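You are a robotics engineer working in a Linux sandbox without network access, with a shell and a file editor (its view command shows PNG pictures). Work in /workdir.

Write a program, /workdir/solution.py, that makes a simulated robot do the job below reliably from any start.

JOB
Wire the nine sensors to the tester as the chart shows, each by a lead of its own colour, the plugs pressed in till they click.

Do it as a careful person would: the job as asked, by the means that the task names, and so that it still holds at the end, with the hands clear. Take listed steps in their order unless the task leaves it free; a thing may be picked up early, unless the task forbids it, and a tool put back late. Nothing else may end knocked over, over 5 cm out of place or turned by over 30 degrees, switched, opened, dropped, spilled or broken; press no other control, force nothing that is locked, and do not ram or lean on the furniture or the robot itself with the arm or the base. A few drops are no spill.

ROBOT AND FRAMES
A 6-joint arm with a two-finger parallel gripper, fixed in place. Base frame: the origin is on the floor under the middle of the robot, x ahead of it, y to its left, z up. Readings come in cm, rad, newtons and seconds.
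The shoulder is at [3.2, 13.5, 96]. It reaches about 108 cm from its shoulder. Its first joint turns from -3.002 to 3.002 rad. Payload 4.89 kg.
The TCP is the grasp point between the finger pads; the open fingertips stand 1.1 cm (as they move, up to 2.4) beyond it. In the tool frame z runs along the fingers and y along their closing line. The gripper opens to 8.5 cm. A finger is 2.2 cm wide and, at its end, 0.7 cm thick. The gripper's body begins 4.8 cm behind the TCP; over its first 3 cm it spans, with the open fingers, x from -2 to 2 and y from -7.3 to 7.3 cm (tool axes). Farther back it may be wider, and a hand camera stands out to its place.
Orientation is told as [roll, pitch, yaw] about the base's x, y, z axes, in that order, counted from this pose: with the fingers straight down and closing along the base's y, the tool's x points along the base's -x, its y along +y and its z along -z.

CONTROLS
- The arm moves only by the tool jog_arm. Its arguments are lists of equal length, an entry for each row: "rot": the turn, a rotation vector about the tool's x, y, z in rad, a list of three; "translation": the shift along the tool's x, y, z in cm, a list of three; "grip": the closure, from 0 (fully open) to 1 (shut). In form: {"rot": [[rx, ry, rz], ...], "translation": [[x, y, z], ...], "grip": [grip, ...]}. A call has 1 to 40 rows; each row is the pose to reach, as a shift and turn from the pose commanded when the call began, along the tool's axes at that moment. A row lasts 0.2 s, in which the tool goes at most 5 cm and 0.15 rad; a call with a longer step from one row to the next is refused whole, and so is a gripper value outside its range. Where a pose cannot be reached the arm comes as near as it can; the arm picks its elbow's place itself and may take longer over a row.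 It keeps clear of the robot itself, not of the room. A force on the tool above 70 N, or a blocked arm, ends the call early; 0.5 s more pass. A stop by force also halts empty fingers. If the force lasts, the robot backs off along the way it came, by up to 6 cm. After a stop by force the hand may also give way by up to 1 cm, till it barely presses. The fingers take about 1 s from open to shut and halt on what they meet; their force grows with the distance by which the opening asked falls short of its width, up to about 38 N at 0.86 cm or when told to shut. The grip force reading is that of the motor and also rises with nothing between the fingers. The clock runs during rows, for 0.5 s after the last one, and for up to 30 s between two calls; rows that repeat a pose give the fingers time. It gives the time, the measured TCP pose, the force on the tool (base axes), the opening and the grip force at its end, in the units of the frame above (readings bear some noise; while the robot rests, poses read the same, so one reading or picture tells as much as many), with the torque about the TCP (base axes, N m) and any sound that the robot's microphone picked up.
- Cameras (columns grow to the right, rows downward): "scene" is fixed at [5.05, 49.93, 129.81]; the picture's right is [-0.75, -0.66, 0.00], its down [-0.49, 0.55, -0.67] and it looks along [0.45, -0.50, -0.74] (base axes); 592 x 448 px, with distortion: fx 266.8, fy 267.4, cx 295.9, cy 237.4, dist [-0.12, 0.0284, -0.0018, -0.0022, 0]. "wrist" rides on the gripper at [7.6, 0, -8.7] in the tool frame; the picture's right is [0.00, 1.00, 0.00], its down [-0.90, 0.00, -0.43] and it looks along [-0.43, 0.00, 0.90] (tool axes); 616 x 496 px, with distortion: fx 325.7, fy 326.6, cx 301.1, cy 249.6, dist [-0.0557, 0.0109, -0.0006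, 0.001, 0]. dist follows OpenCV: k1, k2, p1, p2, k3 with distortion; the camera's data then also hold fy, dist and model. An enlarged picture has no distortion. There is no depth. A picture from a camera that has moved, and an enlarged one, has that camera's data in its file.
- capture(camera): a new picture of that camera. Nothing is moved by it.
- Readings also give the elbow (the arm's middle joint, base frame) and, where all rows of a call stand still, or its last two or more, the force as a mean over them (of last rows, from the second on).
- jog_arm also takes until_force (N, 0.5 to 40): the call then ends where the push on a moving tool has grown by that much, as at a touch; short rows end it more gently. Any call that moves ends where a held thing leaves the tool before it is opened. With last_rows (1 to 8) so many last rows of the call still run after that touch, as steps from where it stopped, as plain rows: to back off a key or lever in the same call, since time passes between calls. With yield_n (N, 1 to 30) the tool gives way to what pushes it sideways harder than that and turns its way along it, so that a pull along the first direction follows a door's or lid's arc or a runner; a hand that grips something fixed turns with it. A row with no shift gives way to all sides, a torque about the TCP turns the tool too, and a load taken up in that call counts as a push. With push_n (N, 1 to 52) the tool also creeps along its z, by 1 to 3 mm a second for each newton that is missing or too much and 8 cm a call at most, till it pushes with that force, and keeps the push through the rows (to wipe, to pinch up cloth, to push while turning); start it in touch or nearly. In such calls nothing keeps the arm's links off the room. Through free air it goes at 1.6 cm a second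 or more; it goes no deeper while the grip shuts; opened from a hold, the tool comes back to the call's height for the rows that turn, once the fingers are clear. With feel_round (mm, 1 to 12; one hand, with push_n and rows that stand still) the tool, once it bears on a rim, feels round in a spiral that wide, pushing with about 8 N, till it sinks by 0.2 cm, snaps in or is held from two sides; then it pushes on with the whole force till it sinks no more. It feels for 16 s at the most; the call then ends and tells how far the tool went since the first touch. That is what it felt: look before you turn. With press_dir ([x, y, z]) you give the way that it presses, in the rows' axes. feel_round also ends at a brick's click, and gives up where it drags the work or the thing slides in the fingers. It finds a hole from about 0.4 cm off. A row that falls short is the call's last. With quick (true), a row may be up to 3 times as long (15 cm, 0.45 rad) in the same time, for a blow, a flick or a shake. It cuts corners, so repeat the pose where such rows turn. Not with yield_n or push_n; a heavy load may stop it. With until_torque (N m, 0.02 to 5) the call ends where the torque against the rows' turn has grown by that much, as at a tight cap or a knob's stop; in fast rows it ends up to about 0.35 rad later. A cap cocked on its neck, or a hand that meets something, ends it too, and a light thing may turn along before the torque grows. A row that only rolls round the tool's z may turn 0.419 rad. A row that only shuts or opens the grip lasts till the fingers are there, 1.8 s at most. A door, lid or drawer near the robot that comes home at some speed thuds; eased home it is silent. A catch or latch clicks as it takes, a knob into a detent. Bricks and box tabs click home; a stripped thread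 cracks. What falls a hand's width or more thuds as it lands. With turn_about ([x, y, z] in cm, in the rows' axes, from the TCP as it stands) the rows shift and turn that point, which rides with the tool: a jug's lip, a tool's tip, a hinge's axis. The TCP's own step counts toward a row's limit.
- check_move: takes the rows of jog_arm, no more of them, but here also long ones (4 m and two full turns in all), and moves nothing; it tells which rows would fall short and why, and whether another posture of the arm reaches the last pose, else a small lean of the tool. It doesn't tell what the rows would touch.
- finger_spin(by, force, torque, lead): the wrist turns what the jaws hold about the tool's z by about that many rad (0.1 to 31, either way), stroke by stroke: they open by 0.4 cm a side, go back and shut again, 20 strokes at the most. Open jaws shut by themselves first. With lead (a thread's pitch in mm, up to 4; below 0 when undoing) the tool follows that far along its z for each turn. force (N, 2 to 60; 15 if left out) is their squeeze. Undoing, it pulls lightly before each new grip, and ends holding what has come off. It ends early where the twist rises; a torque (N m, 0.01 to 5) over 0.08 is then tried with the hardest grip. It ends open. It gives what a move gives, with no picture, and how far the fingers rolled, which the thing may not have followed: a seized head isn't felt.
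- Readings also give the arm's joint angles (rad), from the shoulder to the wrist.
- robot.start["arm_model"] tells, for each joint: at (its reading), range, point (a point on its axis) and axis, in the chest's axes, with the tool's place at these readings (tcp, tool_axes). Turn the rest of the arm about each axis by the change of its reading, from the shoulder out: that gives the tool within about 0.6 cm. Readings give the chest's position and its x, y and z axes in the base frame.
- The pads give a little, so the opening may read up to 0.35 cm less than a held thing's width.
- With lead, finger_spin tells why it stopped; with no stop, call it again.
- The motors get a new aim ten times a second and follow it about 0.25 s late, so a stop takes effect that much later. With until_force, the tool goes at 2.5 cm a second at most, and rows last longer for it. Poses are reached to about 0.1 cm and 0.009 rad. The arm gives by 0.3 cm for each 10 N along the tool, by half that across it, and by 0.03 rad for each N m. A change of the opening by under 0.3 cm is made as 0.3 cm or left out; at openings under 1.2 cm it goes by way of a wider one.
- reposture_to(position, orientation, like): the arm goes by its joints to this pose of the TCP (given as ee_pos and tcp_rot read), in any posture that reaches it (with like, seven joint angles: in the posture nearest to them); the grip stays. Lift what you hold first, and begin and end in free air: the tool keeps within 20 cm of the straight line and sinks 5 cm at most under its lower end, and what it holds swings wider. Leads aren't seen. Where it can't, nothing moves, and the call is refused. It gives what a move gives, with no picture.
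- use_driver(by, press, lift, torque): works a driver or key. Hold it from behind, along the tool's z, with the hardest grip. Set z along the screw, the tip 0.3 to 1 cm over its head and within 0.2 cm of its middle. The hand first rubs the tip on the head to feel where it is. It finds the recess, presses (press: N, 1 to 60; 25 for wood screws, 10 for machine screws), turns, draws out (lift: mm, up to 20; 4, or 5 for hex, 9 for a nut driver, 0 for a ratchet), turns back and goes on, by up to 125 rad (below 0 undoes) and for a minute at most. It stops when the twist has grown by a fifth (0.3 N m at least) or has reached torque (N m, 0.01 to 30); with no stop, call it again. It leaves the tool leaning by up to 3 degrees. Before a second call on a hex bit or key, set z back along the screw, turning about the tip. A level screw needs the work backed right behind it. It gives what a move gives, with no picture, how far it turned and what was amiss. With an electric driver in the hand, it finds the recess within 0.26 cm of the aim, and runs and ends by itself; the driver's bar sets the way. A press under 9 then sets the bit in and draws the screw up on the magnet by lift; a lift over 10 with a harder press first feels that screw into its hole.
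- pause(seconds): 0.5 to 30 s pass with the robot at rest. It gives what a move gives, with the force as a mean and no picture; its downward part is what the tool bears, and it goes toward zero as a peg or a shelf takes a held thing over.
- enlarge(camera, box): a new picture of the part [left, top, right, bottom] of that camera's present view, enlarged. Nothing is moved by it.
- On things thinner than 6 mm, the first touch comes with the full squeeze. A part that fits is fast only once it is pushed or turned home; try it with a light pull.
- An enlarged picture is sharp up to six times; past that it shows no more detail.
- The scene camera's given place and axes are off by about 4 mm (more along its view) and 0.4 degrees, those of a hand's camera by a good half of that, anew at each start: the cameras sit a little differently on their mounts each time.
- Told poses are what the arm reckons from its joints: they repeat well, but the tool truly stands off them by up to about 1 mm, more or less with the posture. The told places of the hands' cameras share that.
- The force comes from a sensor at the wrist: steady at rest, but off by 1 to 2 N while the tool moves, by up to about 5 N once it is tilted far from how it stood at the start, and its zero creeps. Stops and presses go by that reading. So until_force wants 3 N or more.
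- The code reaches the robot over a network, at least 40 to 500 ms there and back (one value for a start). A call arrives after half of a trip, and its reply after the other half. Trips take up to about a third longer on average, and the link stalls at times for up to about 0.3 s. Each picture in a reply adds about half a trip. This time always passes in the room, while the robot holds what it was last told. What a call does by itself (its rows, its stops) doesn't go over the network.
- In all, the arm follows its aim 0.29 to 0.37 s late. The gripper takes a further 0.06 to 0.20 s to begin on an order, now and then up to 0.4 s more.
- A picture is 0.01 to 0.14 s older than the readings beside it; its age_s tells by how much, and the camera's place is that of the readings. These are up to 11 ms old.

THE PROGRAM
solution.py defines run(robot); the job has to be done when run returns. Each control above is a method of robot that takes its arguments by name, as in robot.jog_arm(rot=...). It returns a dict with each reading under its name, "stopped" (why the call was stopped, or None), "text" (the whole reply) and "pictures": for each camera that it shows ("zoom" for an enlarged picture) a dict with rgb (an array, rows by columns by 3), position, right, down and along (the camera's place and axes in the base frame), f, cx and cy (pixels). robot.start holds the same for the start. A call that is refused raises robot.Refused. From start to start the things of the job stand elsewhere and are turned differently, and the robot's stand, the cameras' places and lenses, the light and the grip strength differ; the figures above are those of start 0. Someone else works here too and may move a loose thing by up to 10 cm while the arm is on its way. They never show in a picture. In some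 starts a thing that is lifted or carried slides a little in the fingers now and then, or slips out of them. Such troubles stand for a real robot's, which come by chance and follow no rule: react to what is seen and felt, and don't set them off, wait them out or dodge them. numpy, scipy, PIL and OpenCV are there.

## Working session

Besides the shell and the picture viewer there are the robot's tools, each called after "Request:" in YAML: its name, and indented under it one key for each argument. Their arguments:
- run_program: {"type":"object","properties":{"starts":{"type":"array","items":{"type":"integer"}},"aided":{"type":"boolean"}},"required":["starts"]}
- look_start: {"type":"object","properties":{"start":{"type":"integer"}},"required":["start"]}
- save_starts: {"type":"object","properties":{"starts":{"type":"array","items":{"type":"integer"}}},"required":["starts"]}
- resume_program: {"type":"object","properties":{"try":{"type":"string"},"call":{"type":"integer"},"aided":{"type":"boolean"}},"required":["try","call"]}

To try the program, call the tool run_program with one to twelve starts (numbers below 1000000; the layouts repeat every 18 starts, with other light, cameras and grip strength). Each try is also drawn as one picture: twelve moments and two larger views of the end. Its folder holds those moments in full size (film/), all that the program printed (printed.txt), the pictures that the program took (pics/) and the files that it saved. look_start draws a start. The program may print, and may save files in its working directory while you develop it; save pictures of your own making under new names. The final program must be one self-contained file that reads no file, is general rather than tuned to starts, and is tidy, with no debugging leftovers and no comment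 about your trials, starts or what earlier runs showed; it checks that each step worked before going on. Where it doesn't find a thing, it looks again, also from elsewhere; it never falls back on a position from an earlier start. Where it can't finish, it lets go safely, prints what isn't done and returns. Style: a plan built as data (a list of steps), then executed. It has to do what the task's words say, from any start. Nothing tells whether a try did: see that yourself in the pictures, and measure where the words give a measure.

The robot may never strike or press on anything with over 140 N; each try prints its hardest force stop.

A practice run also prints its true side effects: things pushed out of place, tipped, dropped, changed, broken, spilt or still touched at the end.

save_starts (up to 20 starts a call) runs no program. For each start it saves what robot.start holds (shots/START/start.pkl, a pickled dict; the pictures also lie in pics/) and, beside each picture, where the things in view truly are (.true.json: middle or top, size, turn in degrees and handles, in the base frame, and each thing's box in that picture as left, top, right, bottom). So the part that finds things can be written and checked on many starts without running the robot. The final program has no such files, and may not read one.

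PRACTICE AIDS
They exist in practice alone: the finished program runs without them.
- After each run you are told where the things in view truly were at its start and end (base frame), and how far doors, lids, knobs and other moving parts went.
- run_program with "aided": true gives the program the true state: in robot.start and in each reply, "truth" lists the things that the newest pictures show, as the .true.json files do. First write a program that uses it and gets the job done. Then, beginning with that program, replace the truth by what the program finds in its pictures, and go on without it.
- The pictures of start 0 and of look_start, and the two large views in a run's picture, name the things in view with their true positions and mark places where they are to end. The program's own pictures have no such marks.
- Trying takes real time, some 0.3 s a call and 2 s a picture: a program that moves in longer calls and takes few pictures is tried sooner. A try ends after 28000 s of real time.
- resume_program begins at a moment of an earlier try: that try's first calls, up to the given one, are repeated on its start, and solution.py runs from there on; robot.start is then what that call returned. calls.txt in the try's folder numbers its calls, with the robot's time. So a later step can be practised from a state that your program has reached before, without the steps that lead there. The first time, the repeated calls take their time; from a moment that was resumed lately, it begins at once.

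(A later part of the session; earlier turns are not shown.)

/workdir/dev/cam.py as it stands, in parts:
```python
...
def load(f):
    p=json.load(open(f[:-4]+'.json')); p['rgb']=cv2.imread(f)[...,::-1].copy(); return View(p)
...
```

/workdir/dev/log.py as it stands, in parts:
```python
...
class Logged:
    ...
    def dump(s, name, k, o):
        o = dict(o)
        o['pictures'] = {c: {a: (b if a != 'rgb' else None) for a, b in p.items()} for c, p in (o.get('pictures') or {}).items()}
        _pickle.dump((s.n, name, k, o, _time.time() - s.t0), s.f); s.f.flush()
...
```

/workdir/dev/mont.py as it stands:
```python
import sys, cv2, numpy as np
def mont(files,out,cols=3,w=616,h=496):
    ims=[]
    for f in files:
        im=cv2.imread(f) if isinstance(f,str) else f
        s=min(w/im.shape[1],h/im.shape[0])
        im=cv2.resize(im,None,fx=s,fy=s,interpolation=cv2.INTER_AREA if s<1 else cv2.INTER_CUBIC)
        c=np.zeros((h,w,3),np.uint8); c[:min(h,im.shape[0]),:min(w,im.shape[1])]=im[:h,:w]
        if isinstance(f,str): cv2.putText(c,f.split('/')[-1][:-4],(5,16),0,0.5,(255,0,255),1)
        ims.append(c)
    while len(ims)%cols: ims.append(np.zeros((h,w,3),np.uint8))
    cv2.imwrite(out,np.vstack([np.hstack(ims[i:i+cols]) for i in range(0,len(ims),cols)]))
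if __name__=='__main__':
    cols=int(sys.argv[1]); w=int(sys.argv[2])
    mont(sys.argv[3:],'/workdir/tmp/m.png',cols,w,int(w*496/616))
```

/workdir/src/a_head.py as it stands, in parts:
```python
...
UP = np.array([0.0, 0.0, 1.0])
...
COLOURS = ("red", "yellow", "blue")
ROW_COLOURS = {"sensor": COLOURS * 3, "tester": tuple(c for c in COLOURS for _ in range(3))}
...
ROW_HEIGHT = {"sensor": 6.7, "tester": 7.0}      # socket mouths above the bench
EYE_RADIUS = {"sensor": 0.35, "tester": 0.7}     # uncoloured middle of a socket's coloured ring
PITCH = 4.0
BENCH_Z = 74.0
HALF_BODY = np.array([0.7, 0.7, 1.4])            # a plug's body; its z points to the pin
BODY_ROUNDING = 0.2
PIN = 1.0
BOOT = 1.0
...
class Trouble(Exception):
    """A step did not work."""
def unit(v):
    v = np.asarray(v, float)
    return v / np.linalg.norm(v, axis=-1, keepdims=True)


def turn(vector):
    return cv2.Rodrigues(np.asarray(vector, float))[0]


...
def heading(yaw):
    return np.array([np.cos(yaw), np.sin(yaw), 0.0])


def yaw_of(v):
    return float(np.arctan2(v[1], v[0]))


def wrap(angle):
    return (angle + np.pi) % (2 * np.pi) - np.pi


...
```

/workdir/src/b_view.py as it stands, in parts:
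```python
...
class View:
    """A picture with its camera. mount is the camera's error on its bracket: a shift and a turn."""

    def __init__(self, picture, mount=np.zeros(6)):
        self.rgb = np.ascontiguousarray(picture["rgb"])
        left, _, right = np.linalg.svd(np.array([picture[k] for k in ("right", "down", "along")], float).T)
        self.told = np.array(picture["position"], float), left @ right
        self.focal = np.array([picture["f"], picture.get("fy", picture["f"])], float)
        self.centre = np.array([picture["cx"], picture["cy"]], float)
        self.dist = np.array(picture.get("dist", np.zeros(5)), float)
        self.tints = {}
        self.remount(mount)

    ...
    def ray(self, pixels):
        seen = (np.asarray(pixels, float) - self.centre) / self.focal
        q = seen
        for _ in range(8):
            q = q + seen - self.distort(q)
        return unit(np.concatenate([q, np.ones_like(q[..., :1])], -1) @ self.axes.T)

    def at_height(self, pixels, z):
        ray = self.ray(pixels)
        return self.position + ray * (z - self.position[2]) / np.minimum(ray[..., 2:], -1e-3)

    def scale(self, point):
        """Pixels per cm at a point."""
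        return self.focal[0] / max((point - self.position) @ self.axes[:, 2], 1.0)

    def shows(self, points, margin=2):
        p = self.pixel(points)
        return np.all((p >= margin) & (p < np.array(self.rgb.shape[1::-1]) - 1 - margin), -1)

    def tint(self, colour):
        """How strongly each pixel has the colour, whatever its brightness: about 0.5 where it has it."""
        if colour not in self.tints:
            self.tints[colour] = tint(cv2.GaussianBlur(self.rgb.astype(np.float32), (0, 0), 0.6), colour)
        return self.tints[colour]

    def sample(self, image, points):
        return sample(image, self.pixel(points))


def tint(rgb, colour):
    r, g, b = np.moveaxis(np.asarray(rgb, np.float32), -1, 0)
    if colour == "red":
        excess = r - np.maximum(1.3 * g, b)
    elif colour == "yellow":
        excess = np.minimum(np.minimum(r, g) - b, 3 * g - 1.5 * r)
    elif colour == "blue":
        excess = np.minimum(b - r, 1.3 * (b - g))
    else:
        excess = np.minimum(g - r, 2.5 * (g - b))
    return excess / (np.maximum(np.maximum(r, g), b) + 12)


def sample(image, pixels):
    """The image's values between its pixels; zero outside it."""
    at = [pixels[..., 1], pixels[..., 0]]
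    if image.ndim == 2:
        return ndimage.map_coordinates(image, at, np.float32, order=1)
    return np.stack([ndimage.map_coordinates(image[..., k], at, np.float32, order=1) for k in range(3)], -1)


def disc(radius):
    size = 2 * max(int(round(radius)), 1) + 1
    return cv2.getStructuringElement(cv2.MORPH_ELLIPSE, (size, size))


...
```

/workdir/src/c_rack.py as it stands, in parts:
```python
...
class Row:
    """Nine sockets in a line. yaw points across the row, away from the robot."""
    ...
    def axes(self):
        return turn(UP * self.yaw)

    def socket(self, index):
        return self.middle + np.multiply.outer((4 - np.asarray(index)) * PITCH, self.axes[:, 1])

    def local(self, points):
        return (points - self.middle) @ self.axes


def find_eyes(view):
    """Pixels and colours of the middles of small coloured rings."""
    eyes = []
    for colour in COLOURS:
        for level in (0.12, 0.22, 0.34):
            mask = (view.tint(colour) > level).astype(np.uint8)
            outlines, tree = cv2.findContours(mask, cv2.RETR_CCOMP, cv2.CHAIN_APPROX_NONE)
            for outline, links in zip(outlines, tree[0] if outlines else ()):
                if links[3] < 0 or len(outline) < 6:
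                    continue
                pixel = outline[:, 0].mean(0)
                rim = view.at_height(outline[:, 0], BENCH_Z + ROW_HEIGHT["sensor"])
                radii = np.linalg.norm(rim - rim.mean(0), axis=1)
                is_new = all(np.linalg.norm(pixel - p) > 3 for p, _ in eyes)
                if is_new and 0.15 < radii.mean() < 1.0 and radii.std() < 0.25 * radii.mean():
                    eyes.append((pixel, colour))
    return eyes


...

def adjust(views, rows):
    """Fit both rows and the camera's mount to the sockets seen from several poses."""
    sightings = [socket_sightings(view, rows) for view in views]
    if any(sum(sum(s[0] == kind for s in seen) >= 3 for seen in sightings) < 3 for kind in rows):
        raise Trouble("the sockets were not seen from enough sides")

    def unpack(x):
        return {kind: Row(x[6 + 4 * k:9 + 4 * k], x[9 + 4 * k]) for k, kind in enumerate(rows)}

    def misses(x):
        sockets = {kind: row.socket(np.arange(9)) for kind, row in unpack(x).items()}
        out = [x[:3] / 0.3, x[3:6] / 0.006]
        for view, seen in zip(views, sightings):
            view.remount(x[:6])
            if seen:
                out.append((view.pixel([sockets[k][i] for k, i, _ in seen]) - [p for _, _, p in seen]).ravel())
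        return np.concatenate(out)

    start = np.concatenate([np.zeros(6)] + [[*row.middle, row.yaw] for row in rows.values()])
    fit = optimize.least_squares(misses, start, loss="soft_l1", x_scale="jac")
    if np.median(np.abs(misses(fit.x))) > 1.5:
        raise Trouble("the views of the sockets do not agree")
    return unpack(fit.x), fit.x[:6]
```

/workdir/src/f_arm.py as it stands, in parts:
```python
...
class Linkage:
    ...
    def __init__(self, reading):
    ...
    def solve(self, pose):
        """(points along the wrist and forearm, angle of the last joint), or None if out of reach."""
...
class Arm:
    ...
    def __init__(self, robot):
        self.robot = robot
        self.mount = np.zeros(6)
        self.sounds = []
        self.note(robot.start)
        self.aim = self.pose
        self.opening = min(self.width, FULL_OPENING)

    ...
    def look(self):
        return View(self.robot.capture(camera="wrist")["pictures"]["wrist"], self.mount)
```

View /workdir/tmp/m.png

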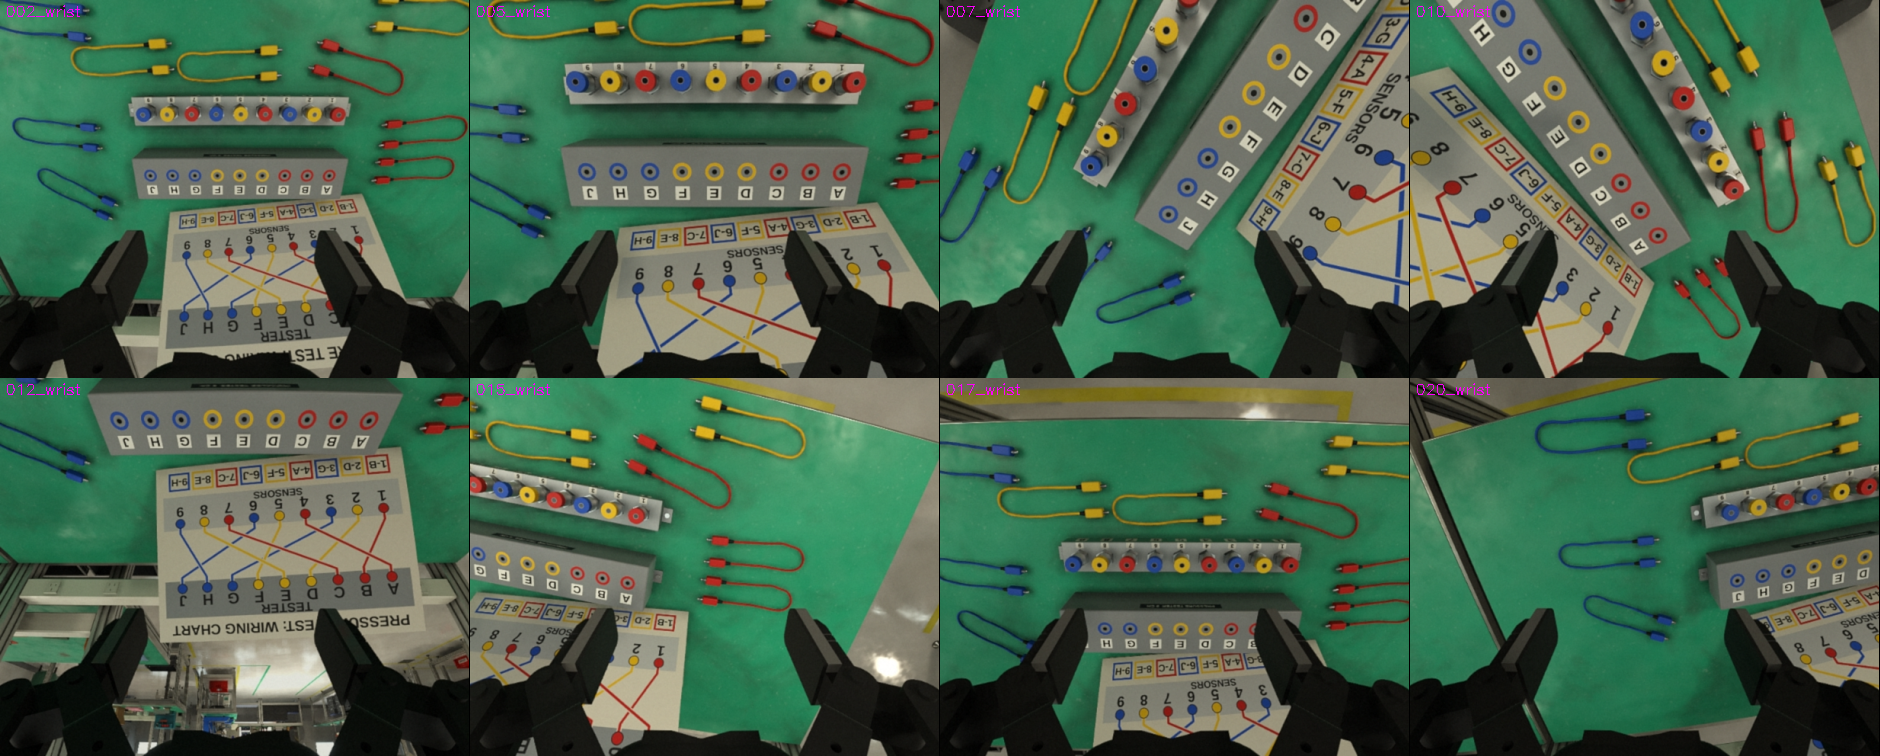

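```bash
cd /workdir; python3 - <<'EOF'
import re
s=open('src/b_view.py').read()
s=s.replace('''    def __init__(self, picture, mount=np.zeros(6)):
        self.rgb = np.ascontiguousarray(picture["rgb"])
''','''    def __init__(self, picture, mount=np.zeros(6), balance=1.0):
        self.rgb = (picture["rgb"] * balance).astype(np.float32)
''')
s=s.replace("cv2.GaussianBlur(self.rgb.astype(np.float32), (0, 0), 0.6)","cv2.GaussianBlur(self.rgb, (0, 0), 0.6)")
s=s.replace('''def tint(rgb, colour):''','''def white_balance(rgb):
    """Channel gains that make the picture's nearly grey parts grey."""
    pixels = rgb.reshape(-1, 3).astype(float)
    top = pixels.max(1)
    greys = pixels[(top > 60) & (top < 240) & (pixels.min(1) > 0.7 * top)]
    return greys.mean() / greys.mean(0) if len(greys) > 1000 else np.ones(3)


def tint(rgb, colour):''')
open('src/b_view.py','w').write(s)
s=open('src/f_arm.py').read()
s=s.replace("        self.sounds = []\n","        self.balance = white_balance(robot.start[\"pictures\"][\"wrist\"][\"rgb\"])\n        self.sounds = []\n")
s=s.replace('["wrist"], self.mount)','["wrist"], self.mount, self.balance)')
open('src/f_arm.py','w').write(s)
s=open('src/c_rack.py').read()
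a=s.index('def find_eyes'); b=s.index('def adjust')
s=s[:a]+'''def find_dots(view, radius):
    """Pixels and colours of the coloured discs and rings of about that radius in pixels."""
    dots = []
    for colour, level in itertools.product(COLOURS, (0.3, 0.2, 0.1)):
        mask = view.tint(colour) > level
        holes, _ = ndimage.label(~mask)
        mask |= np.bincount(holes.ravel())[holes] < 2.5 * radius ** 2
        solid = cv2.morphologyEx(mask.astype(np.uint8), cv2.MORPH_OPEN, disc(0.55 * radius))
        _, _, stats, middles = cv2.connectedComponentsWithStats(solid)
        for (_, _, wide, high, area), pixel in zip(stats[1:], middles[1:]):
            is_new = all(np.linalg.norm(pixel - p) > radius for p, _ in dots)
            if is_new and area > 1.3 * radius ** 2 and max(wide, high) < 3.6 * radius:
                dots.append((pixel, colour))
    return dots


def find_line(places, colours, kind):
    """The nine evenly spaced points with a row's colours that fit the most places, or None."""
    fits = np.array([[c == wanted for c in colours] for wanted in ROW_COLOURS[kind]])
    best, best_score = None, 6.0
    for first, last in itertools.product((0, 1, 2), (6, 7, 8)):
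        for a, b in itertools.product(np.flatnonzero(fits[first]), np.flatnonzero(fits[last])):
            pitch = (places[b] - places[a]) / (last - first)
            if 0.7 < np.linalg.norm(pitch) / PITCH < 1.3:
                line = places[a] + np.outer(np.arange(9) - first, pitch)
                gaps = np.where(fits, np.linalg.norm(line[:, None] - places, axis=2), 9).min(1)
                score = np.clip(1 - (gaps / 1.5) ** 2, 0, 1).sum()
                if score > best_score:
                    best, best_score = line, score
    return best


def find_rows(view):
    """The rows of sockets that a view from above shows."""
    dots = find_dots(view, 1.1 * view.scale(view.at_height(view.centre * [1, 0.7], BENCH_Z + 7)))
    rows = {}
    for kind in ROW_COLOURS:
        places = view.at_height(np.reshape([p for p, _ in dots], (-1, 2)), BENCH_Z + ROW_HEIGHT[kind])
        # The chart shows the same patterns, but farther from the robot.
        reach = np.linalg.norm(places[:, :2], axis=1)
        keep = reach < 110
        while (line := find_line(places[keep], [c for (_, c), k in zip(dots, keep) if k], kind)) is not None:
            rows[kind] = Row(line[4], wrap(yaw_of(line[0] - line[8]) - np.pi / 2))
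            keep &= rows[kind].local(places)[:, 0] < -3
    return rows


def eye_pixel(view, place, kind, colour):
    """The exact pixel of the socket that is near a place, from the inner edge of its ring, or None."""
    angles = np.linspace(0, 2 * np.pi, 32, endpoint=False)
    spokes = np.stack([np.cos(angles), np.sin(angles), 0 * angles], 1)
    if not view.shows(place + 1.3 * spokes).all():
        return None
    image, radius = view.tint(colour), EYE_RADIUS[kind]
    steps = np.arange(-1.0, 1.01, 0.1)
    tries = place + np.array([[x, y, 0] for x in steps for y in steps])
    ring = view.sample(image, tries[:, None] + (radius + 0.22) * spokes[::2])
    inside = view.sample(image, tries[:, None] + (radius - 0.22) * spokes[::2])
    place = tries[np.argmax(np.quantile(ring, 0.15, axis=1) - inside.mean(1))]
    radii = np.arange(radius - 0.3, radius + 0.3, 0.01)
    for _ in range(3):
        profile = view.sample(image, place + spokes[:, None] * radii[:, None])
        low, high = np.median(profile[:, :10]), np.median(profile.max(1))
        edge = radii[np.argmax(profile > (low + high) / 2, 1)]
        place = place + 2 * (edge[:, None] * spokes).mean(0)
    if high - low < 0.1 or edge.std() > 0.05 or abs(edge.mean() - radius) > 0.18:
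        return None
    return view.pixel(place)


def socket_sightings(view, rows):
    """(kind, index, pixel) of every socket that the view shows clearly."""
    found = [(kind, index, eye_pixel(view, row.socket(index), kind, colour))
             for kind, row in rows.items() for index, colour in enumerate(ROW_COLOURS[kind])]
    return [sighting for sighting in found if sighting[2] is not None]


'''+s[b:]
open('src/c_rack.py','w').write(s)
EOF
cat > dev/env.py <<'EOF'
import pickle,time,glob,json,sys,os
exec(''.join(open(f).read() for f in sorted(glob.glob('/workdir/src/*.py'))))
np.set_printoptions(precision=2,suppress=True,linewidth=200)
sys.path.insert(0,'/workdir/dev')
from mont import mont
def pic(f):
    p=json.load(open(f[:-4]+'.json')); p['rgb']=cv2.imread(f)[...,::-1].copy(); return p
def log(d):
    out=[]; f=open(d+'/log.pkl','rb')
    while True:
        try: out.append(pickle.load(f))
        except Exception: return out
def wrists(d,mount=np.zeros(6)):
    P=[pic(f) for f in sorted(glob.glob(d+'/pics/*_wrist.png'))]
    b=white_balance(P[0]['rgb']); return [View(p,mount,b) for p in P[1:]]
def bgr(v): return np.ascontiguousarray(np.clip(v.rgb,0,255).astype(np.uint8)[...,::-1])
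def ip(p): return tuple(int(round(x)) for x in p)
EOF
cat > tmp/t.py <<'EOF'
exec(open('dev/env.py').read())
cal={}
for s in range(9):
    V=wrists(f'runs/006_start{s}'); t=time.time()
    rows=find_rows(V[0]); t1=time.time()-t
    print(s,[(r.middle,round(r.yaw,3)) for r in rows.values()],round(t1,2),[len(socket_sightings(v,rows)) for v in V])
    for VV in (V[1:5],V):
        t=time.time();R,m=adjust(VV,rows)
        e=[np.sqrt(np.mean([np.sum((v.pixel(R[k].socket(i))-p)**2) for k,i,p in socket_sightings(v,R)])) for v in VV]
        print('   ',[(r.middle,round(float(r.yaw),3)) for r in R.values()],m[:3],m[3:]*57.3,np.array(e))
    cal[s]=([(r.middle,r.yaw) for r in R.values()],m)
pickle.dump(cal,open('tmp/cal.pkl','wb'))
EOF
python3 tmp/t.py
```

```text
0 [(array([74.97, -5.67, 80.7 ]), 0.001), (array([85.52, -5.69, 81.  ]), 0.001)] 0.11 [18, 18, 14, 10, 9, 10, 16, 14]
    [(array([75.47, -5.94, 80.66]), 0.0), (array([85.97, -5.94, 81.  ]), -0.0)] [-0.18  0.3   0.15] [-0.1  -0.11  0.04] [0.23 0.16 0.15 0.09]
    [(array([75.46, -5.94, 80.65]), 0.0), (array([85.96, -5.94, 81.02]), -0.0)] [-0.17  0.28  0.13] [-0.15 -0.13  0.05] [0.15 0.24 0.17 0.17 0.09 0.12 0.18 0.15]
1 [(array([70.23, -1.23, 80.7 ]), 0.003), (array([80.87, -1.23, 81.  ]), 0.005)] 0.1 [18, 18, 14, 10, 9, 10, 15, 14]
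    [(array([70.5 , -1.09, 80.67]), -0.001), (array([81.  , -1.09, 81.02]), -0.0)] [ 0.04 -0.04  0.38] [-0.14  0.02  0.22] [0.16 0.14 0.13 0.13]
    [(array([70.5 , -1.09, 80.69]), -0.0), (array([81.  , -1.09, 81.05]), -0.0)] [ 0.01 -0.09  0.31] [-0.28  0.1   0.25] [0.2  0.27 0.17 0.15 0.2  0.22 0.25 0.3 ]
2 [(array([ 65.45, -11.15,  80.7 ]), -0.002), (array([ 76.2 , -11.25,  81.  ]), -0.003)] 0.09 [18, 18, 14, 10, 9, 10, 16, 14]
    [(array([ 65.5 , -11.  ,  80.71]), 0.001), (array([ 76.  , -10.99,  81.08]), 0.001)] [ 0.05 -0.21  0.59] [-0.    0.15 -0.14] [0.15 0.13 0.16 0.09]
    [(array([ 65.5 , -11.  ,  80.67]), 0.0), (array([ 76.  , -10.99,  81.04]), 0.0)] [ 0.03 -0.17  0.63] [ 0.11  0.18 -0.09] [0.08 0.2  0.12 0.15 0.2  0.27 0.15 0.08]
3 [(array([65.34, -1.1 , 80.7 ]), 0.0), (array([75.99, -1.15, 81.  ]), 0.003)] 0.08 [18, 18, 16, 12, 9, 8, 16, 13]
    [(array([65.54, -0.99, 80.69]), 0.001), (array([76.04, -0.98, 81.07]), 0.001)] [0.14 0.06 0.04] [-0.03  0.    0.01] [0.15 0.11 0.19 0.06]
    [(array([65.54, -1.  , 80.68]), 0.0), (array([76.04, -0.99, 81.04]), -0.0)] [0.16 0.09 0.08] [ 0.05 -0.05  0.03] [0.26 0.19 0.12 0.18 0.06 0.24 0.28 0.26]
4 [(array([75.53,  4.12, 80.7 ]), -0.0), (array([86.09,  4.14, 81.  ]), -0.0)] 0.09 [18, 18, 11, 13, 9, 12, 15, 11]
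    [(array([75.43,  3.96, 80.61]), -0.001), (array([85.93,  3.95, 80.93]), -0.0)] [-0.05 -0.1  -0.09] [ 0.22 -0.2  -0.05] [0.22 0.22 0.19 0.08]
    [(array([75.43,  3.96, 80.65]), -0.001), (array([85.92,  3.95, 81.02]), -0.001)] [-0.05 -0.2  -0.19] [-0.06 -0.2  -0.03] [0.23 0.33 0.2  0.19 0.21 0.11 0.1  0.15]
5 [(array([46.74, 45.78, 80.7 ]), 0.786), (array([54.27, 53.34, 81.  ]), 0.786)] 0.09 [18, 18, 13, 14, 9, 12, 16, 12]
    [(array([47.  , 45.59, 80.63]), 0.786), (array([54.42, 53.02, 80.99]), 0.785)] [-0.28 -0.17  0.15] [-0.04 -0.15 -0.  ] [0.15 0.12 0.14 0.05]
    [(array([47.  , 45.59, 80.64]), 0.785), (array([54.43, 53.02, 81.01]), 0.785)] [-0.33 -0.22  0.11] [-0.15 -0.05  0.05] [0.3  0.24 0.15 0.14 0.28 0.42 0.43 0.17]
6 [(array([75.31, -1.08, 80.7 ]), -0.001), (array([86.03, -1.14, 81.  ]), -0.001)] 0.09 [18, 18, 14, 10, 9, 9, 16, 14]
    [(array([75.49, -0.97, 80.66]), -0.0), (array([85.99, -0.97, 81.02]), 0.0)] [-0.04 -0.09  0.49] [-0.05  0.18  0.01] [0.18 0.16 0.2  0.09]
    [(array([75.5 , -0.97, 80.65]), 0.001), (array([85.99, -0.97, 81.02]), 0.001)] [-0.04 -0.07  0.51] [ 0.01  0.2  -0.03] [0.12 0.15 0.17 0.24 0.15 0.11 0.12 0.11]
7 [(array([75.03,  4.27, 80.7 ]), -0.002), (array([85.66,  4.25, 81.  ]), -0.001)] 0.09 [18, 18, 11, 12, 9, 12, 15, 12]
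    [(array([75.46,  3.99, 80.71]), -0.0), (array([85.97,  3.98, 81.06]), -0.001)] [-0.14  0.11  0.31] [-0.25 -0.19 -0.07] [0.19 0.15 0.17 0.13]
    [(array([75.46,  3.99, 80.69]), 0.0), (array([85.96,  3.99, 81.05]), -0.0)] [-0.16  0.14  0.33] [-0.18 -0.13 -0.09] [0.15 0.25 0.17 0.18 0.11 0.15 0.15 0.21]
8 [(array([ 70.39, -10.88,  80.7 ]), -0.002), (array([ 80.93, -10.91,  81.  ]), -0.002)] 0.08 [18, 18, 12, 11, 9, 11, 15, 12]
    [(array([ 70.47, -11.02,  80.62]), -0.002), (array([ 80.97, -11.03,  80.98]), -0.002)] [-0.08 -0.04  0.03] [-0.01 -0.06 -0.07] [0.27 0.2  0.15 0.08]
    [(array([ 70.47, -11.01,  80.64]), -0.001), (array([ 80.96, -11.02,  81.02]), -0.0)] [-0.11 -0.08 -0.  ] [-0.1   0.02 -0.12] [0.12 0.28 0.25 0.19 0.14 0.2  0.21 0.15]
```

```bash
cd /workdir; cat > tmp/t.py <<'EOF'
exec(open('dev/env.py').read())
cal=pickle.load(open('tmp/cal.pkl','rb'))
for s in range(9):
    V=wrists(f'runs/006_start{s}',cal[s][1]); T=Row(*cal[s][0][1])
    v=V[4]
    origin=T.middle+13*T.axes[:,0]; normal=unit(T.axes[:,0]-0.45*UP)
    dots=find_dots(v,0.8*v.scale(origin+10*UP))
    px=np.array([p for p,_ in dots]); rays=v.ray(px)
    pl=v.position+rays*((origin-v.position)@normal/(rays@normal))[:,None]
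    keep=pl[:,2]>79; cols=[c for (_,c),k in zip(dots,keep) if k]; pl=pl[keep]; px=px[keep]
    out=[]
    d0=np.array([p for p,_ in find_dots(V[0],0.8*V[0].scale(origin+10*UP))]); r0=V[0].ray(d0)
    for kind in ROW_COLOURS:
        L=find_line(pl,cols,kind)
        if L is None: print(s,kind,'none'); continue
        P=[]
        for q in L[4:]:
            p=px[np.argmin(np.linalg.norm(pl-q,axis=1))]; r=v.ray(p)
            X=v.position+np.outer(np.linalg.norm(q-v.position)+np.arange(-6,6,0.02),r)
            D=np.linalg.norm(V[0].pixel(X)[:,None]-d0,axis=2); i,j=np.unravel_index(D.argmin(),D.shape); P.append(T.local(X[i])+[0,0,7])
        out.append(np.array(P))
    a,b=out
    print(s,len(dots),a[0],b[0],np.linalg.norm(a[4]-a[0]).round(2)/4,np.linalg.norm(b-a,axis=1))
    if s==4:
        o=T.middle+T.axes@(a[0]-[0,0,7]); ex=T.axes@unit(a[4]-a[0]); ey=T.axes@unit((b-a).mean(0))
        X,Y=np.meshgrid(np.arange(-22,22,.05),np.arange(22,-12,-.05))
        im=v.sample(v.rgb,o+X[...,None]*ex+Y[...,None]*ey); cv2.imwrite('tmp/m.png',im[...,::-1])
EOF
python3 tmp/t.py
```

```text
0 37 [13.73  6.99  9.57] [19.64  7.28 18.84] 4.235 [11.   11.07 11.43 11.15 11.22]
1 28 [17.63  6.77  9.08] [23.16  8.   18.75] 4.1125 [11.2  11.31 11.39 11.11 10.92]
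2 27 [15.33  2.45  8.76] [20.39  3.18 18.89] 3.795 [11.35 11.08 11.52 11.33 12.43]
3 34 [15.53 -4.91  9.35] [21.14 -5.44 18.93] 3.79 [11.11 11.14 11.16 13.23  9.88]
4 31 [14.13  6.36  9.29] [19.9   7.06 18.77] 4.2 [11.12 11.16 11.31 11.18 11.06]
5 33 [17.48  2.49  9.  ] [22.57  2.13 19.03] 4.24 [11.26 11.15 11.24 11.24 11.13]
6 26 [13.74  3.5   9.09] [19.38  4.07 18.74] 3.7825 [11.19 11.01 11.   11.02 11.3 ]
7 28 [17.92 -4.56  8.58] [23.47 -4.44 18.53] 3.9825 [11.39 11.32 11.26 11.07  8.94]
8 30 [20.09  0.51  9.12] [25.01  0.48 19.17] 4.26 [11.2  11.23 11.15 11.13 13.72][ WARN:0@1.600] global loadsave.cpp:1063 imwrite_ Unsupported depth image for selected encoder is fallbacked to CV_8U.
```

View /workdir/tmp/m.png

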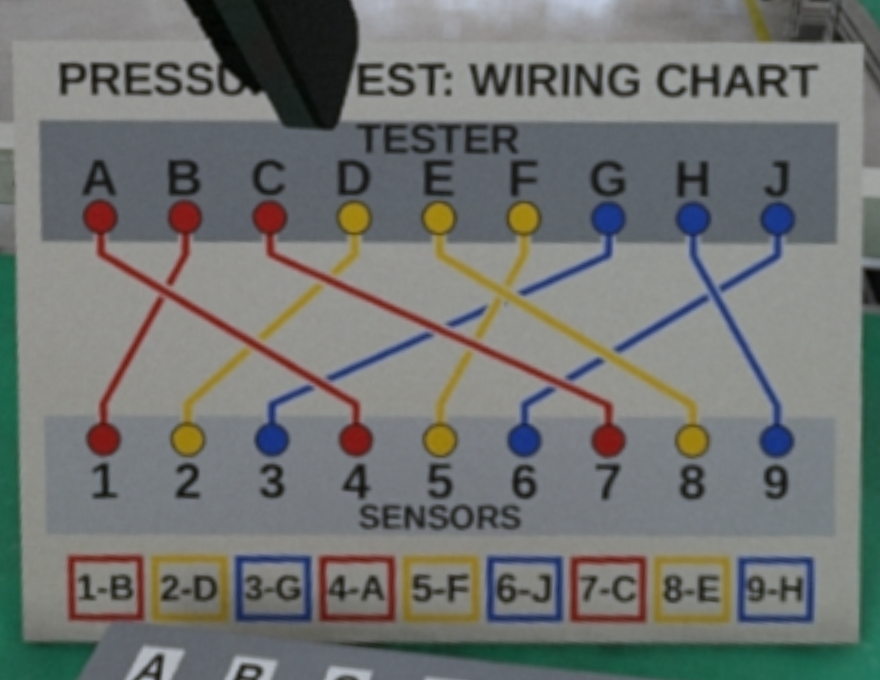

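```bash
cd /workdir; cat > src/d_chart.py <<'EOF'
# ---------------------------------------------------------------- the chart

CHART_PITCH = 4.2
CHART_ROW = {"sensor": 0.0, "tester": 11.1}      # the rows of dots, up the sheet
CHART_STUB = 1.8                                 # a line runs this far straight out of its dot
CHART_BOX = np.array([[-21.0, -10.0, -1.0], [21.0, 20.0, 0.0]])


@dataclass
class Chart:
    """The sheet's frame (x right, y up, z to the reader) and the tester socket of each sensor."""
    origin: np.ndarray
    axes: np.ndarray
    wiring: dict


def locate_chart(view, tester):
    """The frame of the sheet, from its two rows of dots."""
    back, left, _ = tester.axes.T
    front = unit(0.5 * UP - back)
    origin = tester.middle + 15 * back
    dots = find_dots(view, 0.8 * view.scale(origin + 10 * UP))
    pixels = np.reshape([p for p, _ in dots], (-1, 2))
    rays = view.ray(pixels)
    places = view.position + rays * ((origin - view.position) @ front / (rays @ front))[:, None]
    colours = [c if place[2] > BENCH_Z + 5 else None for (_, c), place in zip(dots, places)]
    drawn, seen = [], []
    for kind, height in CHART_ROW.items():
        line = find_line(places, colours, kind)
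        if line is None:
            raise Trouble(f"the chart's {kind} dots were not found")
        for index, point in enumerate(line):
            gaps = np.linalg.norm(places - point, axis=1)
            if gaps.min() < 1.2:
                drawn.append([(index - 4) * CHART_PITCH, height, 0.0])
                seen.append(pixels[gaps.argmin()])
    axes = np.stack([-left, np.cross(left, front), front], 1)
    fit = optimize.least_squares(
        lambda x: (view.pixel(origin + x[:3] + drawn @ (axes @ turn(x[3:])).T) - seen).ravel(),
        np.zeros(6), loss="soft_l1", x_scale="jac")
    return origin + fit.x[:3], axes @ turn(fit.x[3:])


def read_chart(view, tester):
    """Follow the coloured lines from the sensors' dots to the tester's."""
    origin, axes = locate_chart(view, tester)

    def inked(sensor, socket):
        line = np.linspace([(sensor - 4) * CHART_PITCH, CHART_ROW["sensor"] + CHART_STUB, 0],
                           [(socket - 4) * CHART_PITCH, CHART_ROW["tester"] - CHART_STUB, 0], 60)
        band = line[:, None] + np.outer([-0.2, -0.1, 0, 0.1, 0.2], unit(np.cross(line[-1] - line[0], UP)))
        image = view.tint(ROW_COLOURS["sensor"][sensor])
        return np.mean(view.sample(image, origin + band @ axes.T).max(1) > 0.12)

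    cover = np.array([[inked(sensor, socket) for socket in range(9)] for sensor in range(9)])
    wiring = dict(enumerate(cover.argmax(1).tolist()))
    if cover.max(1).min() < 0.6 or len(set(wiring.values())) < 9:
        raise Trouble("the chart's lines could not be followed")
    return Chart(origin, axes, wiring)


EOF
cat > src/e_plugs.py <<'EOF'
# ---------------------------------------------------------------- plugs

CORE_CORNERS = np.array(list(itertools.product((-1, 1), repeat=3))) * (HALF_BODY - BODY_ROUNDING)
FINGER_ROW = 0.06      # the fingers hide the wrist picture below this slope from its axis


@dataclass
class Plug:
    """A plug's body: z points to the pin, y along the line on which fingers close on it."""
    colour: str
    centre: np.ndarray
    axes: np.ndarray

    @property
    def way(self):
        return self.axes[:, 2]

    @property
    def tip(self):
        return self.centre + (HALF_BODY[2] + PIN) * self.way

    @property
    def tail(self):
        return self.centre - (HALF_BODY[2] + BOOT) * self.way

    def carried(self, pose):
        """The plug, given in the tool's frame, in the base frame."""
        return Plug(self.colour, pose[0] + pose[1] @ self.centre, pose[1] @ self.axes)

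    def seen_from(self, pose):
        """The plug, given in the base frame, in the tool's frame."""
        return Plug(self.colour, (self.centre - pose[0]) @ pose[1], pose[1].T @ self.axes)


def lying_plug(colour, place, yaw):
    way = heading(yaw)
    return Plug(colour, np.array([*place[:2], BENCH_Z + HALF_BODY[0]]), np.stack([UP, np.cross(way, UP), way], 1))


def above_fingers(view, points):
    c = (points - view.position) @ view.axes
    return view.shows(points) & (c[..., 1] < FINGER_ROW * c[..., 2])


def spot_plugs(view, in_sight):
    """Plugs on the bench: thick coloured bodies with a black boot. in_sight tells which places count."""
    yaws = np.linspace(-np.pi, np.pi, 48, endpoint=False)
    ways = np.array([heading(yaw) for yaw in yaws])
    sides = np.cross(ways, UP)
    light = view.rgb.max(2)
    green = view.tint("green") > 0.25
    dark = np.clip(1.4 - 2.2 * light / (np.median(light[green]) if green.any() else 150), 0, 1)
    found = []
    for colour in COLOURS:
        member = np.clip(view.tint(colour) / 0.2 - 0.5, 0, 1)
        depth = cv2.distanceTransform((member > 0.5).astype(np.uint8), cv2.DIST_L2, 5)
        rows, columns = np.nonzero(depth > 2.5)
        places = view.at_height(np.stack([columns, rows], 1), BENCH_Z + HALF_BODY[0])
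        thick = depth[rows, columns] * ((places - view.position) @ view.axes[:, 2]) / view.focal[0]
        places = np.unique(np.round(places[thick > 0.5] / [0.2, 0.2, 0.1]), axis=0) * [0.2, 0.2, 0.1]
        places = places[in_sight(view, places)]

        def probe(image, along, across):
            offsets = np.array([a * ways + b * sides for a in along for b in across])
            return view.sample(image, places[:, None] + offsets[:, None])

        if not len(places):
            continue
        body = probe(member, (-1.2, -0.6, 0, 0.6, 1.2), (-0.5, 0.5)).mean(0)
        boot = probe(dark * (1 - member), (-1.8, -2.0, -2.2), (0,))
        cord = probe(member, (-2.8,), (-0.1, 0.1)).max(0)
        pin = probe(np.maximum(member, dark), (1.9, 2.3, 2.8), (-0.4, 0, 0.4)).mean(0)
        flanks = probe(np.maximum(member, dark), (-2.1,), (-0.75, 0.75)).mean(0)
        beside = probe(member, (-0.8, 0.8), (-1.05, 1.05)).mean(0)
        score = 2 * body + (boot.max(0) + boot.mean(0)) / 2 + 0.4 * cord - 0.6 * pin - 0.4 * flanks - 0.4 * beside
        score[(body < 0.75) | (boot.max(0) < 0.3)] = 0
        while score.max() > 2.0:
            at, way = np.unravel_index(score.argmax(), score.shape)
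            found.append(lying_plug(colour, places[at], yaws[way]))
            offsets = places - places[at]
            score[(np.abs(offsets @ ways[way]) < 2.2) & (np.abs(offsets @ sides[way]) < 1.2)] = 0
    return found


def outline_edges(view, plug, reach):
    """Points on the body's outline, its outward normals there, and the pixels where the colour ends."""
    corners = view.pixel(plug.centre + CORE_CORNERS @ plug.axes.T)
    scale = view.scale(plug.centre)
    hull = cv2.convexHull(corners.astype(np.float32), returnPoints=False).ravel()
    points, normals = [], []
    for a, b in zip(hull, np.roll(hull, -1)):
        side = corners[b] - corners[a]
        count = int(np.linalg.norm(side) / scale / 0.15)
        for share in (np.arange(count) + 0.5) / max(count, 1):
            points.append(CORE_CORNERS[a] + share * (CORE_CORNERS[b] - CORE_CORNERS[a]))
            normals.append(unit([side[1], -side[0]]))
    points, normals = np.reshape(points, (-1, 3)), np.reshape(normals, (-1, 2))
    steps = (BODY_ROUNDING + np.linspace(-reach, reach, 41)) * scale
    base = view.pixel(plug.centre + points @ plug.axes.T)
    profile = sample(view.rgb, base[:, None] + normals[:, None] * steps[:, None])
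    inside, outside = profile[:, :6].mean(1), profile[:, -6:].mean(1)
    member = tint(profile, plug.colour) > np.clip(tint((inside + outside) / 2, plug.colour), 0.05, 0.3)[:, None]
    edge = np.argmax(np.cumsum(2.0 * member - 1, 1), 1)
    good = member.any(1) & (edge < len(steps) - 2)
    pixels = base + normals * (steps[edge] + (steps[1] - steps[0]) / 2)[:, None]
    return points[good], normals[good], pixels[good], len(points)


def fit_plug(views, plug, slack, reaches=(0.7, 0.4, 0.2)):
    """Fit the body to its outline in the views; also gives the share of the outline that matches.

    slack is how far the plug may be off along and about its own axes."""
    def moved(x):
        return Plug(plug.colour, plug.centre + plug.axes @ x[:3], plug.axes @ turn(x[3:]))

    def misses(x):
        body, out = moved(x), []
        for view, (points, normals, pixels, _) in zip(views, edges):
            gaps = np.sum((pixels - view.pixel(body.centre + points @ body.axes.T)) * normals, 1)
            out.append(gaps / view.scale(body.centre) - BODY_ROUNDING)
        return np.concatenate(out)

    x, stiffness = np.zeros(6), np.diag(np.asarray(slack, float) ** -2)
    for reach in reaches:
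        edges = [outline_edges(view, moved(x), reach) for view in views]
        for _ in range(4):
            gaps = misses(x)
            slopes = np.stack([(misses(x + 1e-4 * e) - gaps) / 1e-4 for e in np.eye(6)], 1)
            weighted = slopes.T / (1 + (gaps / (reach / 4)) ** 2) / 0.1 ** 2
            x = x - np.linalg.solve(weighted @ slopes + stiffness, weighted @ gaps + stiffness @ x)
    return moved(x), np.sum(np.abs(misses(x)) < 0.12) / max(sum(e[3] for e in edges), 1)


FLAT_SLACK = (0.02, 2.0, 2.0, 1.0, 0.01, 0.01)
LOOSE_SLACK = (0.5, 2.0, 2.0, 1.0, 0.12, 0.12)


EOF
cat >> dev/env.py <<'EOF'
def drawplug(im,v,p,col=(255,255,255),k=1):
    C=np.array(list(itertools.product((-1,1),repeat=3)))*HALF_BODY
    q=v.pixel(p.centre+C@p.axes.T)*k+(k-1)/2
    for i in range(8):
        for b in (1,2,4):
            if not i&b: cv2.line(im,ip(q[i]),ip(q[i|b]),col,1,cv2.LINE_AA)
    cv2.line(im,ip(v.pixel(p.centre)*k),ip(v.pixel(p.tip)*k),(255,0,255),1)
EOF
cat > tmp/t.py <<'EOF'
exec(open('dev/env.py').read())
cal=pickle.load(open('tmp/cal.pkl','rb'))
for s in range(9):
    V=wrists(f'runs/006_start{s}',cal[s][1]); S,T=[Row(*r) for r in cal[s][0]]
    c=read_chart(V[4],T); print(s,T.local(c.origin),c.axes[:,2],''.join('ABCDEFGHJ'[c.wiring[i]] for i in range(9)))
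    tr={tuple(t['centre']) for e in log(f'runs/006_start{s}') for t in e[3].get('truth',[]) if 'plug' in t['name']}
    tr=np.array(list(tr))
    def in_sight(v,P):
        ok=above_fingers(v,P)
        r=v.position-P; r=r/r[:,2:]
        ok&=np.linalg.norm(r,axis=1)<1.4
        for h in np.arange(0,7.1,1):
            q=S.local(P+h*r); ok&=~((q[:,0]>-1.5)&(abs(q[:,1])<18.5))
        q=S.local(P); ok&=q[:,0]<22
        return ok
    allp=[];E=[];Q=[];t=time.time()
    for v in V[5:]:
        for p in spot_plugs(v,in_sight):
            f,q=fit_plug([v],p,FLAT_SLACK); Q.append(q)
            d=np.linalg.norm(tr-f.centre,axis=1).min()
            if d<1.5:E.append(d)
            m=[a for a in allp if np.linalg.norm(a.centre-f.centre)<1]
            if m and m[0].way@f.way<0.99: print('  dir',m[0].way@f.way,f.centre,q)
            if not m: allp.append(f)
    print('  ',[sum(p.colour==c for p in allp) for c in COLOURS],np.sort(E)[[len(E)//2,-2,-1]],np.sort(Q)[:4],round(time.time()-t,2))
EOF
python3 tmp/t.py
```

```text
0 [13.86  7.    2.38] [-0.87 -0.04  0.5 ] BDGAFJCEH
   [5, 8, 4] [0.06 0.19 0.22] [0.62 0.67 0.78 0.86] 0.68
1 [17.37  6.74  2.36] [-0.85 -0.19  0.5 ] BDGAFJCEH
   [5, 8, 4] [0.09 0.21 0.26] [0.66 0.66 0.69 0.86] 0.67
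2 [14.71  2.49  2.4 ] [-0.86 -0.11  0.5 ] BDGAFJCEH
   [5, 9, 4] [0.1  0.23 0.24] [0.63 0.65 0.65 0.68] 0.66
3 [15.51 -4.87  2.39] [-0.86  0.08  0.5 ] BDGAFJCEH
   [4, 15, 4] [0.1  0.16 0.2 ] [0.43 0.45 0.5  0.51] 0.84
4 [14.11  6.37  2.33] [-0.86 -0.09  0.5 ] BDGAFJCEH
   [5, 7, 4] [0.12 0.17 0.18] [0.56 0.77 0.8  0.8 ] 0.72
5 [17.06  2.45  2.38] [-0.65 -0.58  0.5 ] BDGAFJCEH
   [4, 14, 4] [0.08 0.14 0.18] [0.49 0.59 0.6  0.6 ] 0.83
6 [13.52  3.49  2.38] [-0.86 -0.09  0.5 ] BDGAFJCEH
  dir -0.8693641181753802 [ 80.94 -31.82  74.7 ] 0.8260869565217391
   [5, 8, 6] [0.07 0.15 0.19] [0.25 0.43 0.67 0.68] 0.72
7 [17.16 -4.46  2.35] [-0.87 -0.02  0.5 ] BDGAFJCEH
   [4, 6, 5] [0.12 0.33 0.34] [0.56 0.64 0.77 0.8 ] 0.64
8 [19.8   0.49  2.36] [-0.87 -0.    0.5 ] BDGAFJCEH
  dir -0.9999533505886565 [ 53.32 -42.83  74.7 ] 0.9166666666666666
   [5, 8, 4] [0.09 0.15 0.28] [0.33 0.38 0.79 0.83] 0.69
```

```bash
cd /workdir; cat > tmp/t2.py <<'EOF'
exec(open('dev/env.py').read())
cal=pickle.load(open('tmp/cal.pkl','rb'))
ims=[]
for s in [3,6]:
    V=wrists(f'runs/006_start{s}',cal[s][1]); S,T=[Row(*r) for r in cal[s][0]]
    def in_sight(v,P):
        ok=above_fingers(v,P)
        r=v.position-P; r=r/r[:,2:]
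        ok&=np.linalg.norm(r,axis=1)<1.4
        for h in np.arange(0,7.1,1):
            q=S.local(P+h*r); ok&=~((q[:,0]>-1.5)&(abs(q[:,1])<18.5))
        q=S.local(P); ok&=q[:,0]<22
        return ok
    for v in V[5:]:
        im=bgr(v)
        for p in spot_plugs(v,in_sight):
            f,q=fit_plug([v],p,FLAT_SLACK); drawplug(im,v,f); cv2.putText(im,'%.2f'%q,ip(v.pixel(f.tip)),0,0.4,(0,0,0))
        ims.append(im[:330])
mont(ims,'tmp/m.png',3,616,330)
EOF
python3 tmp/t2.py
```

```text
(no output)
```

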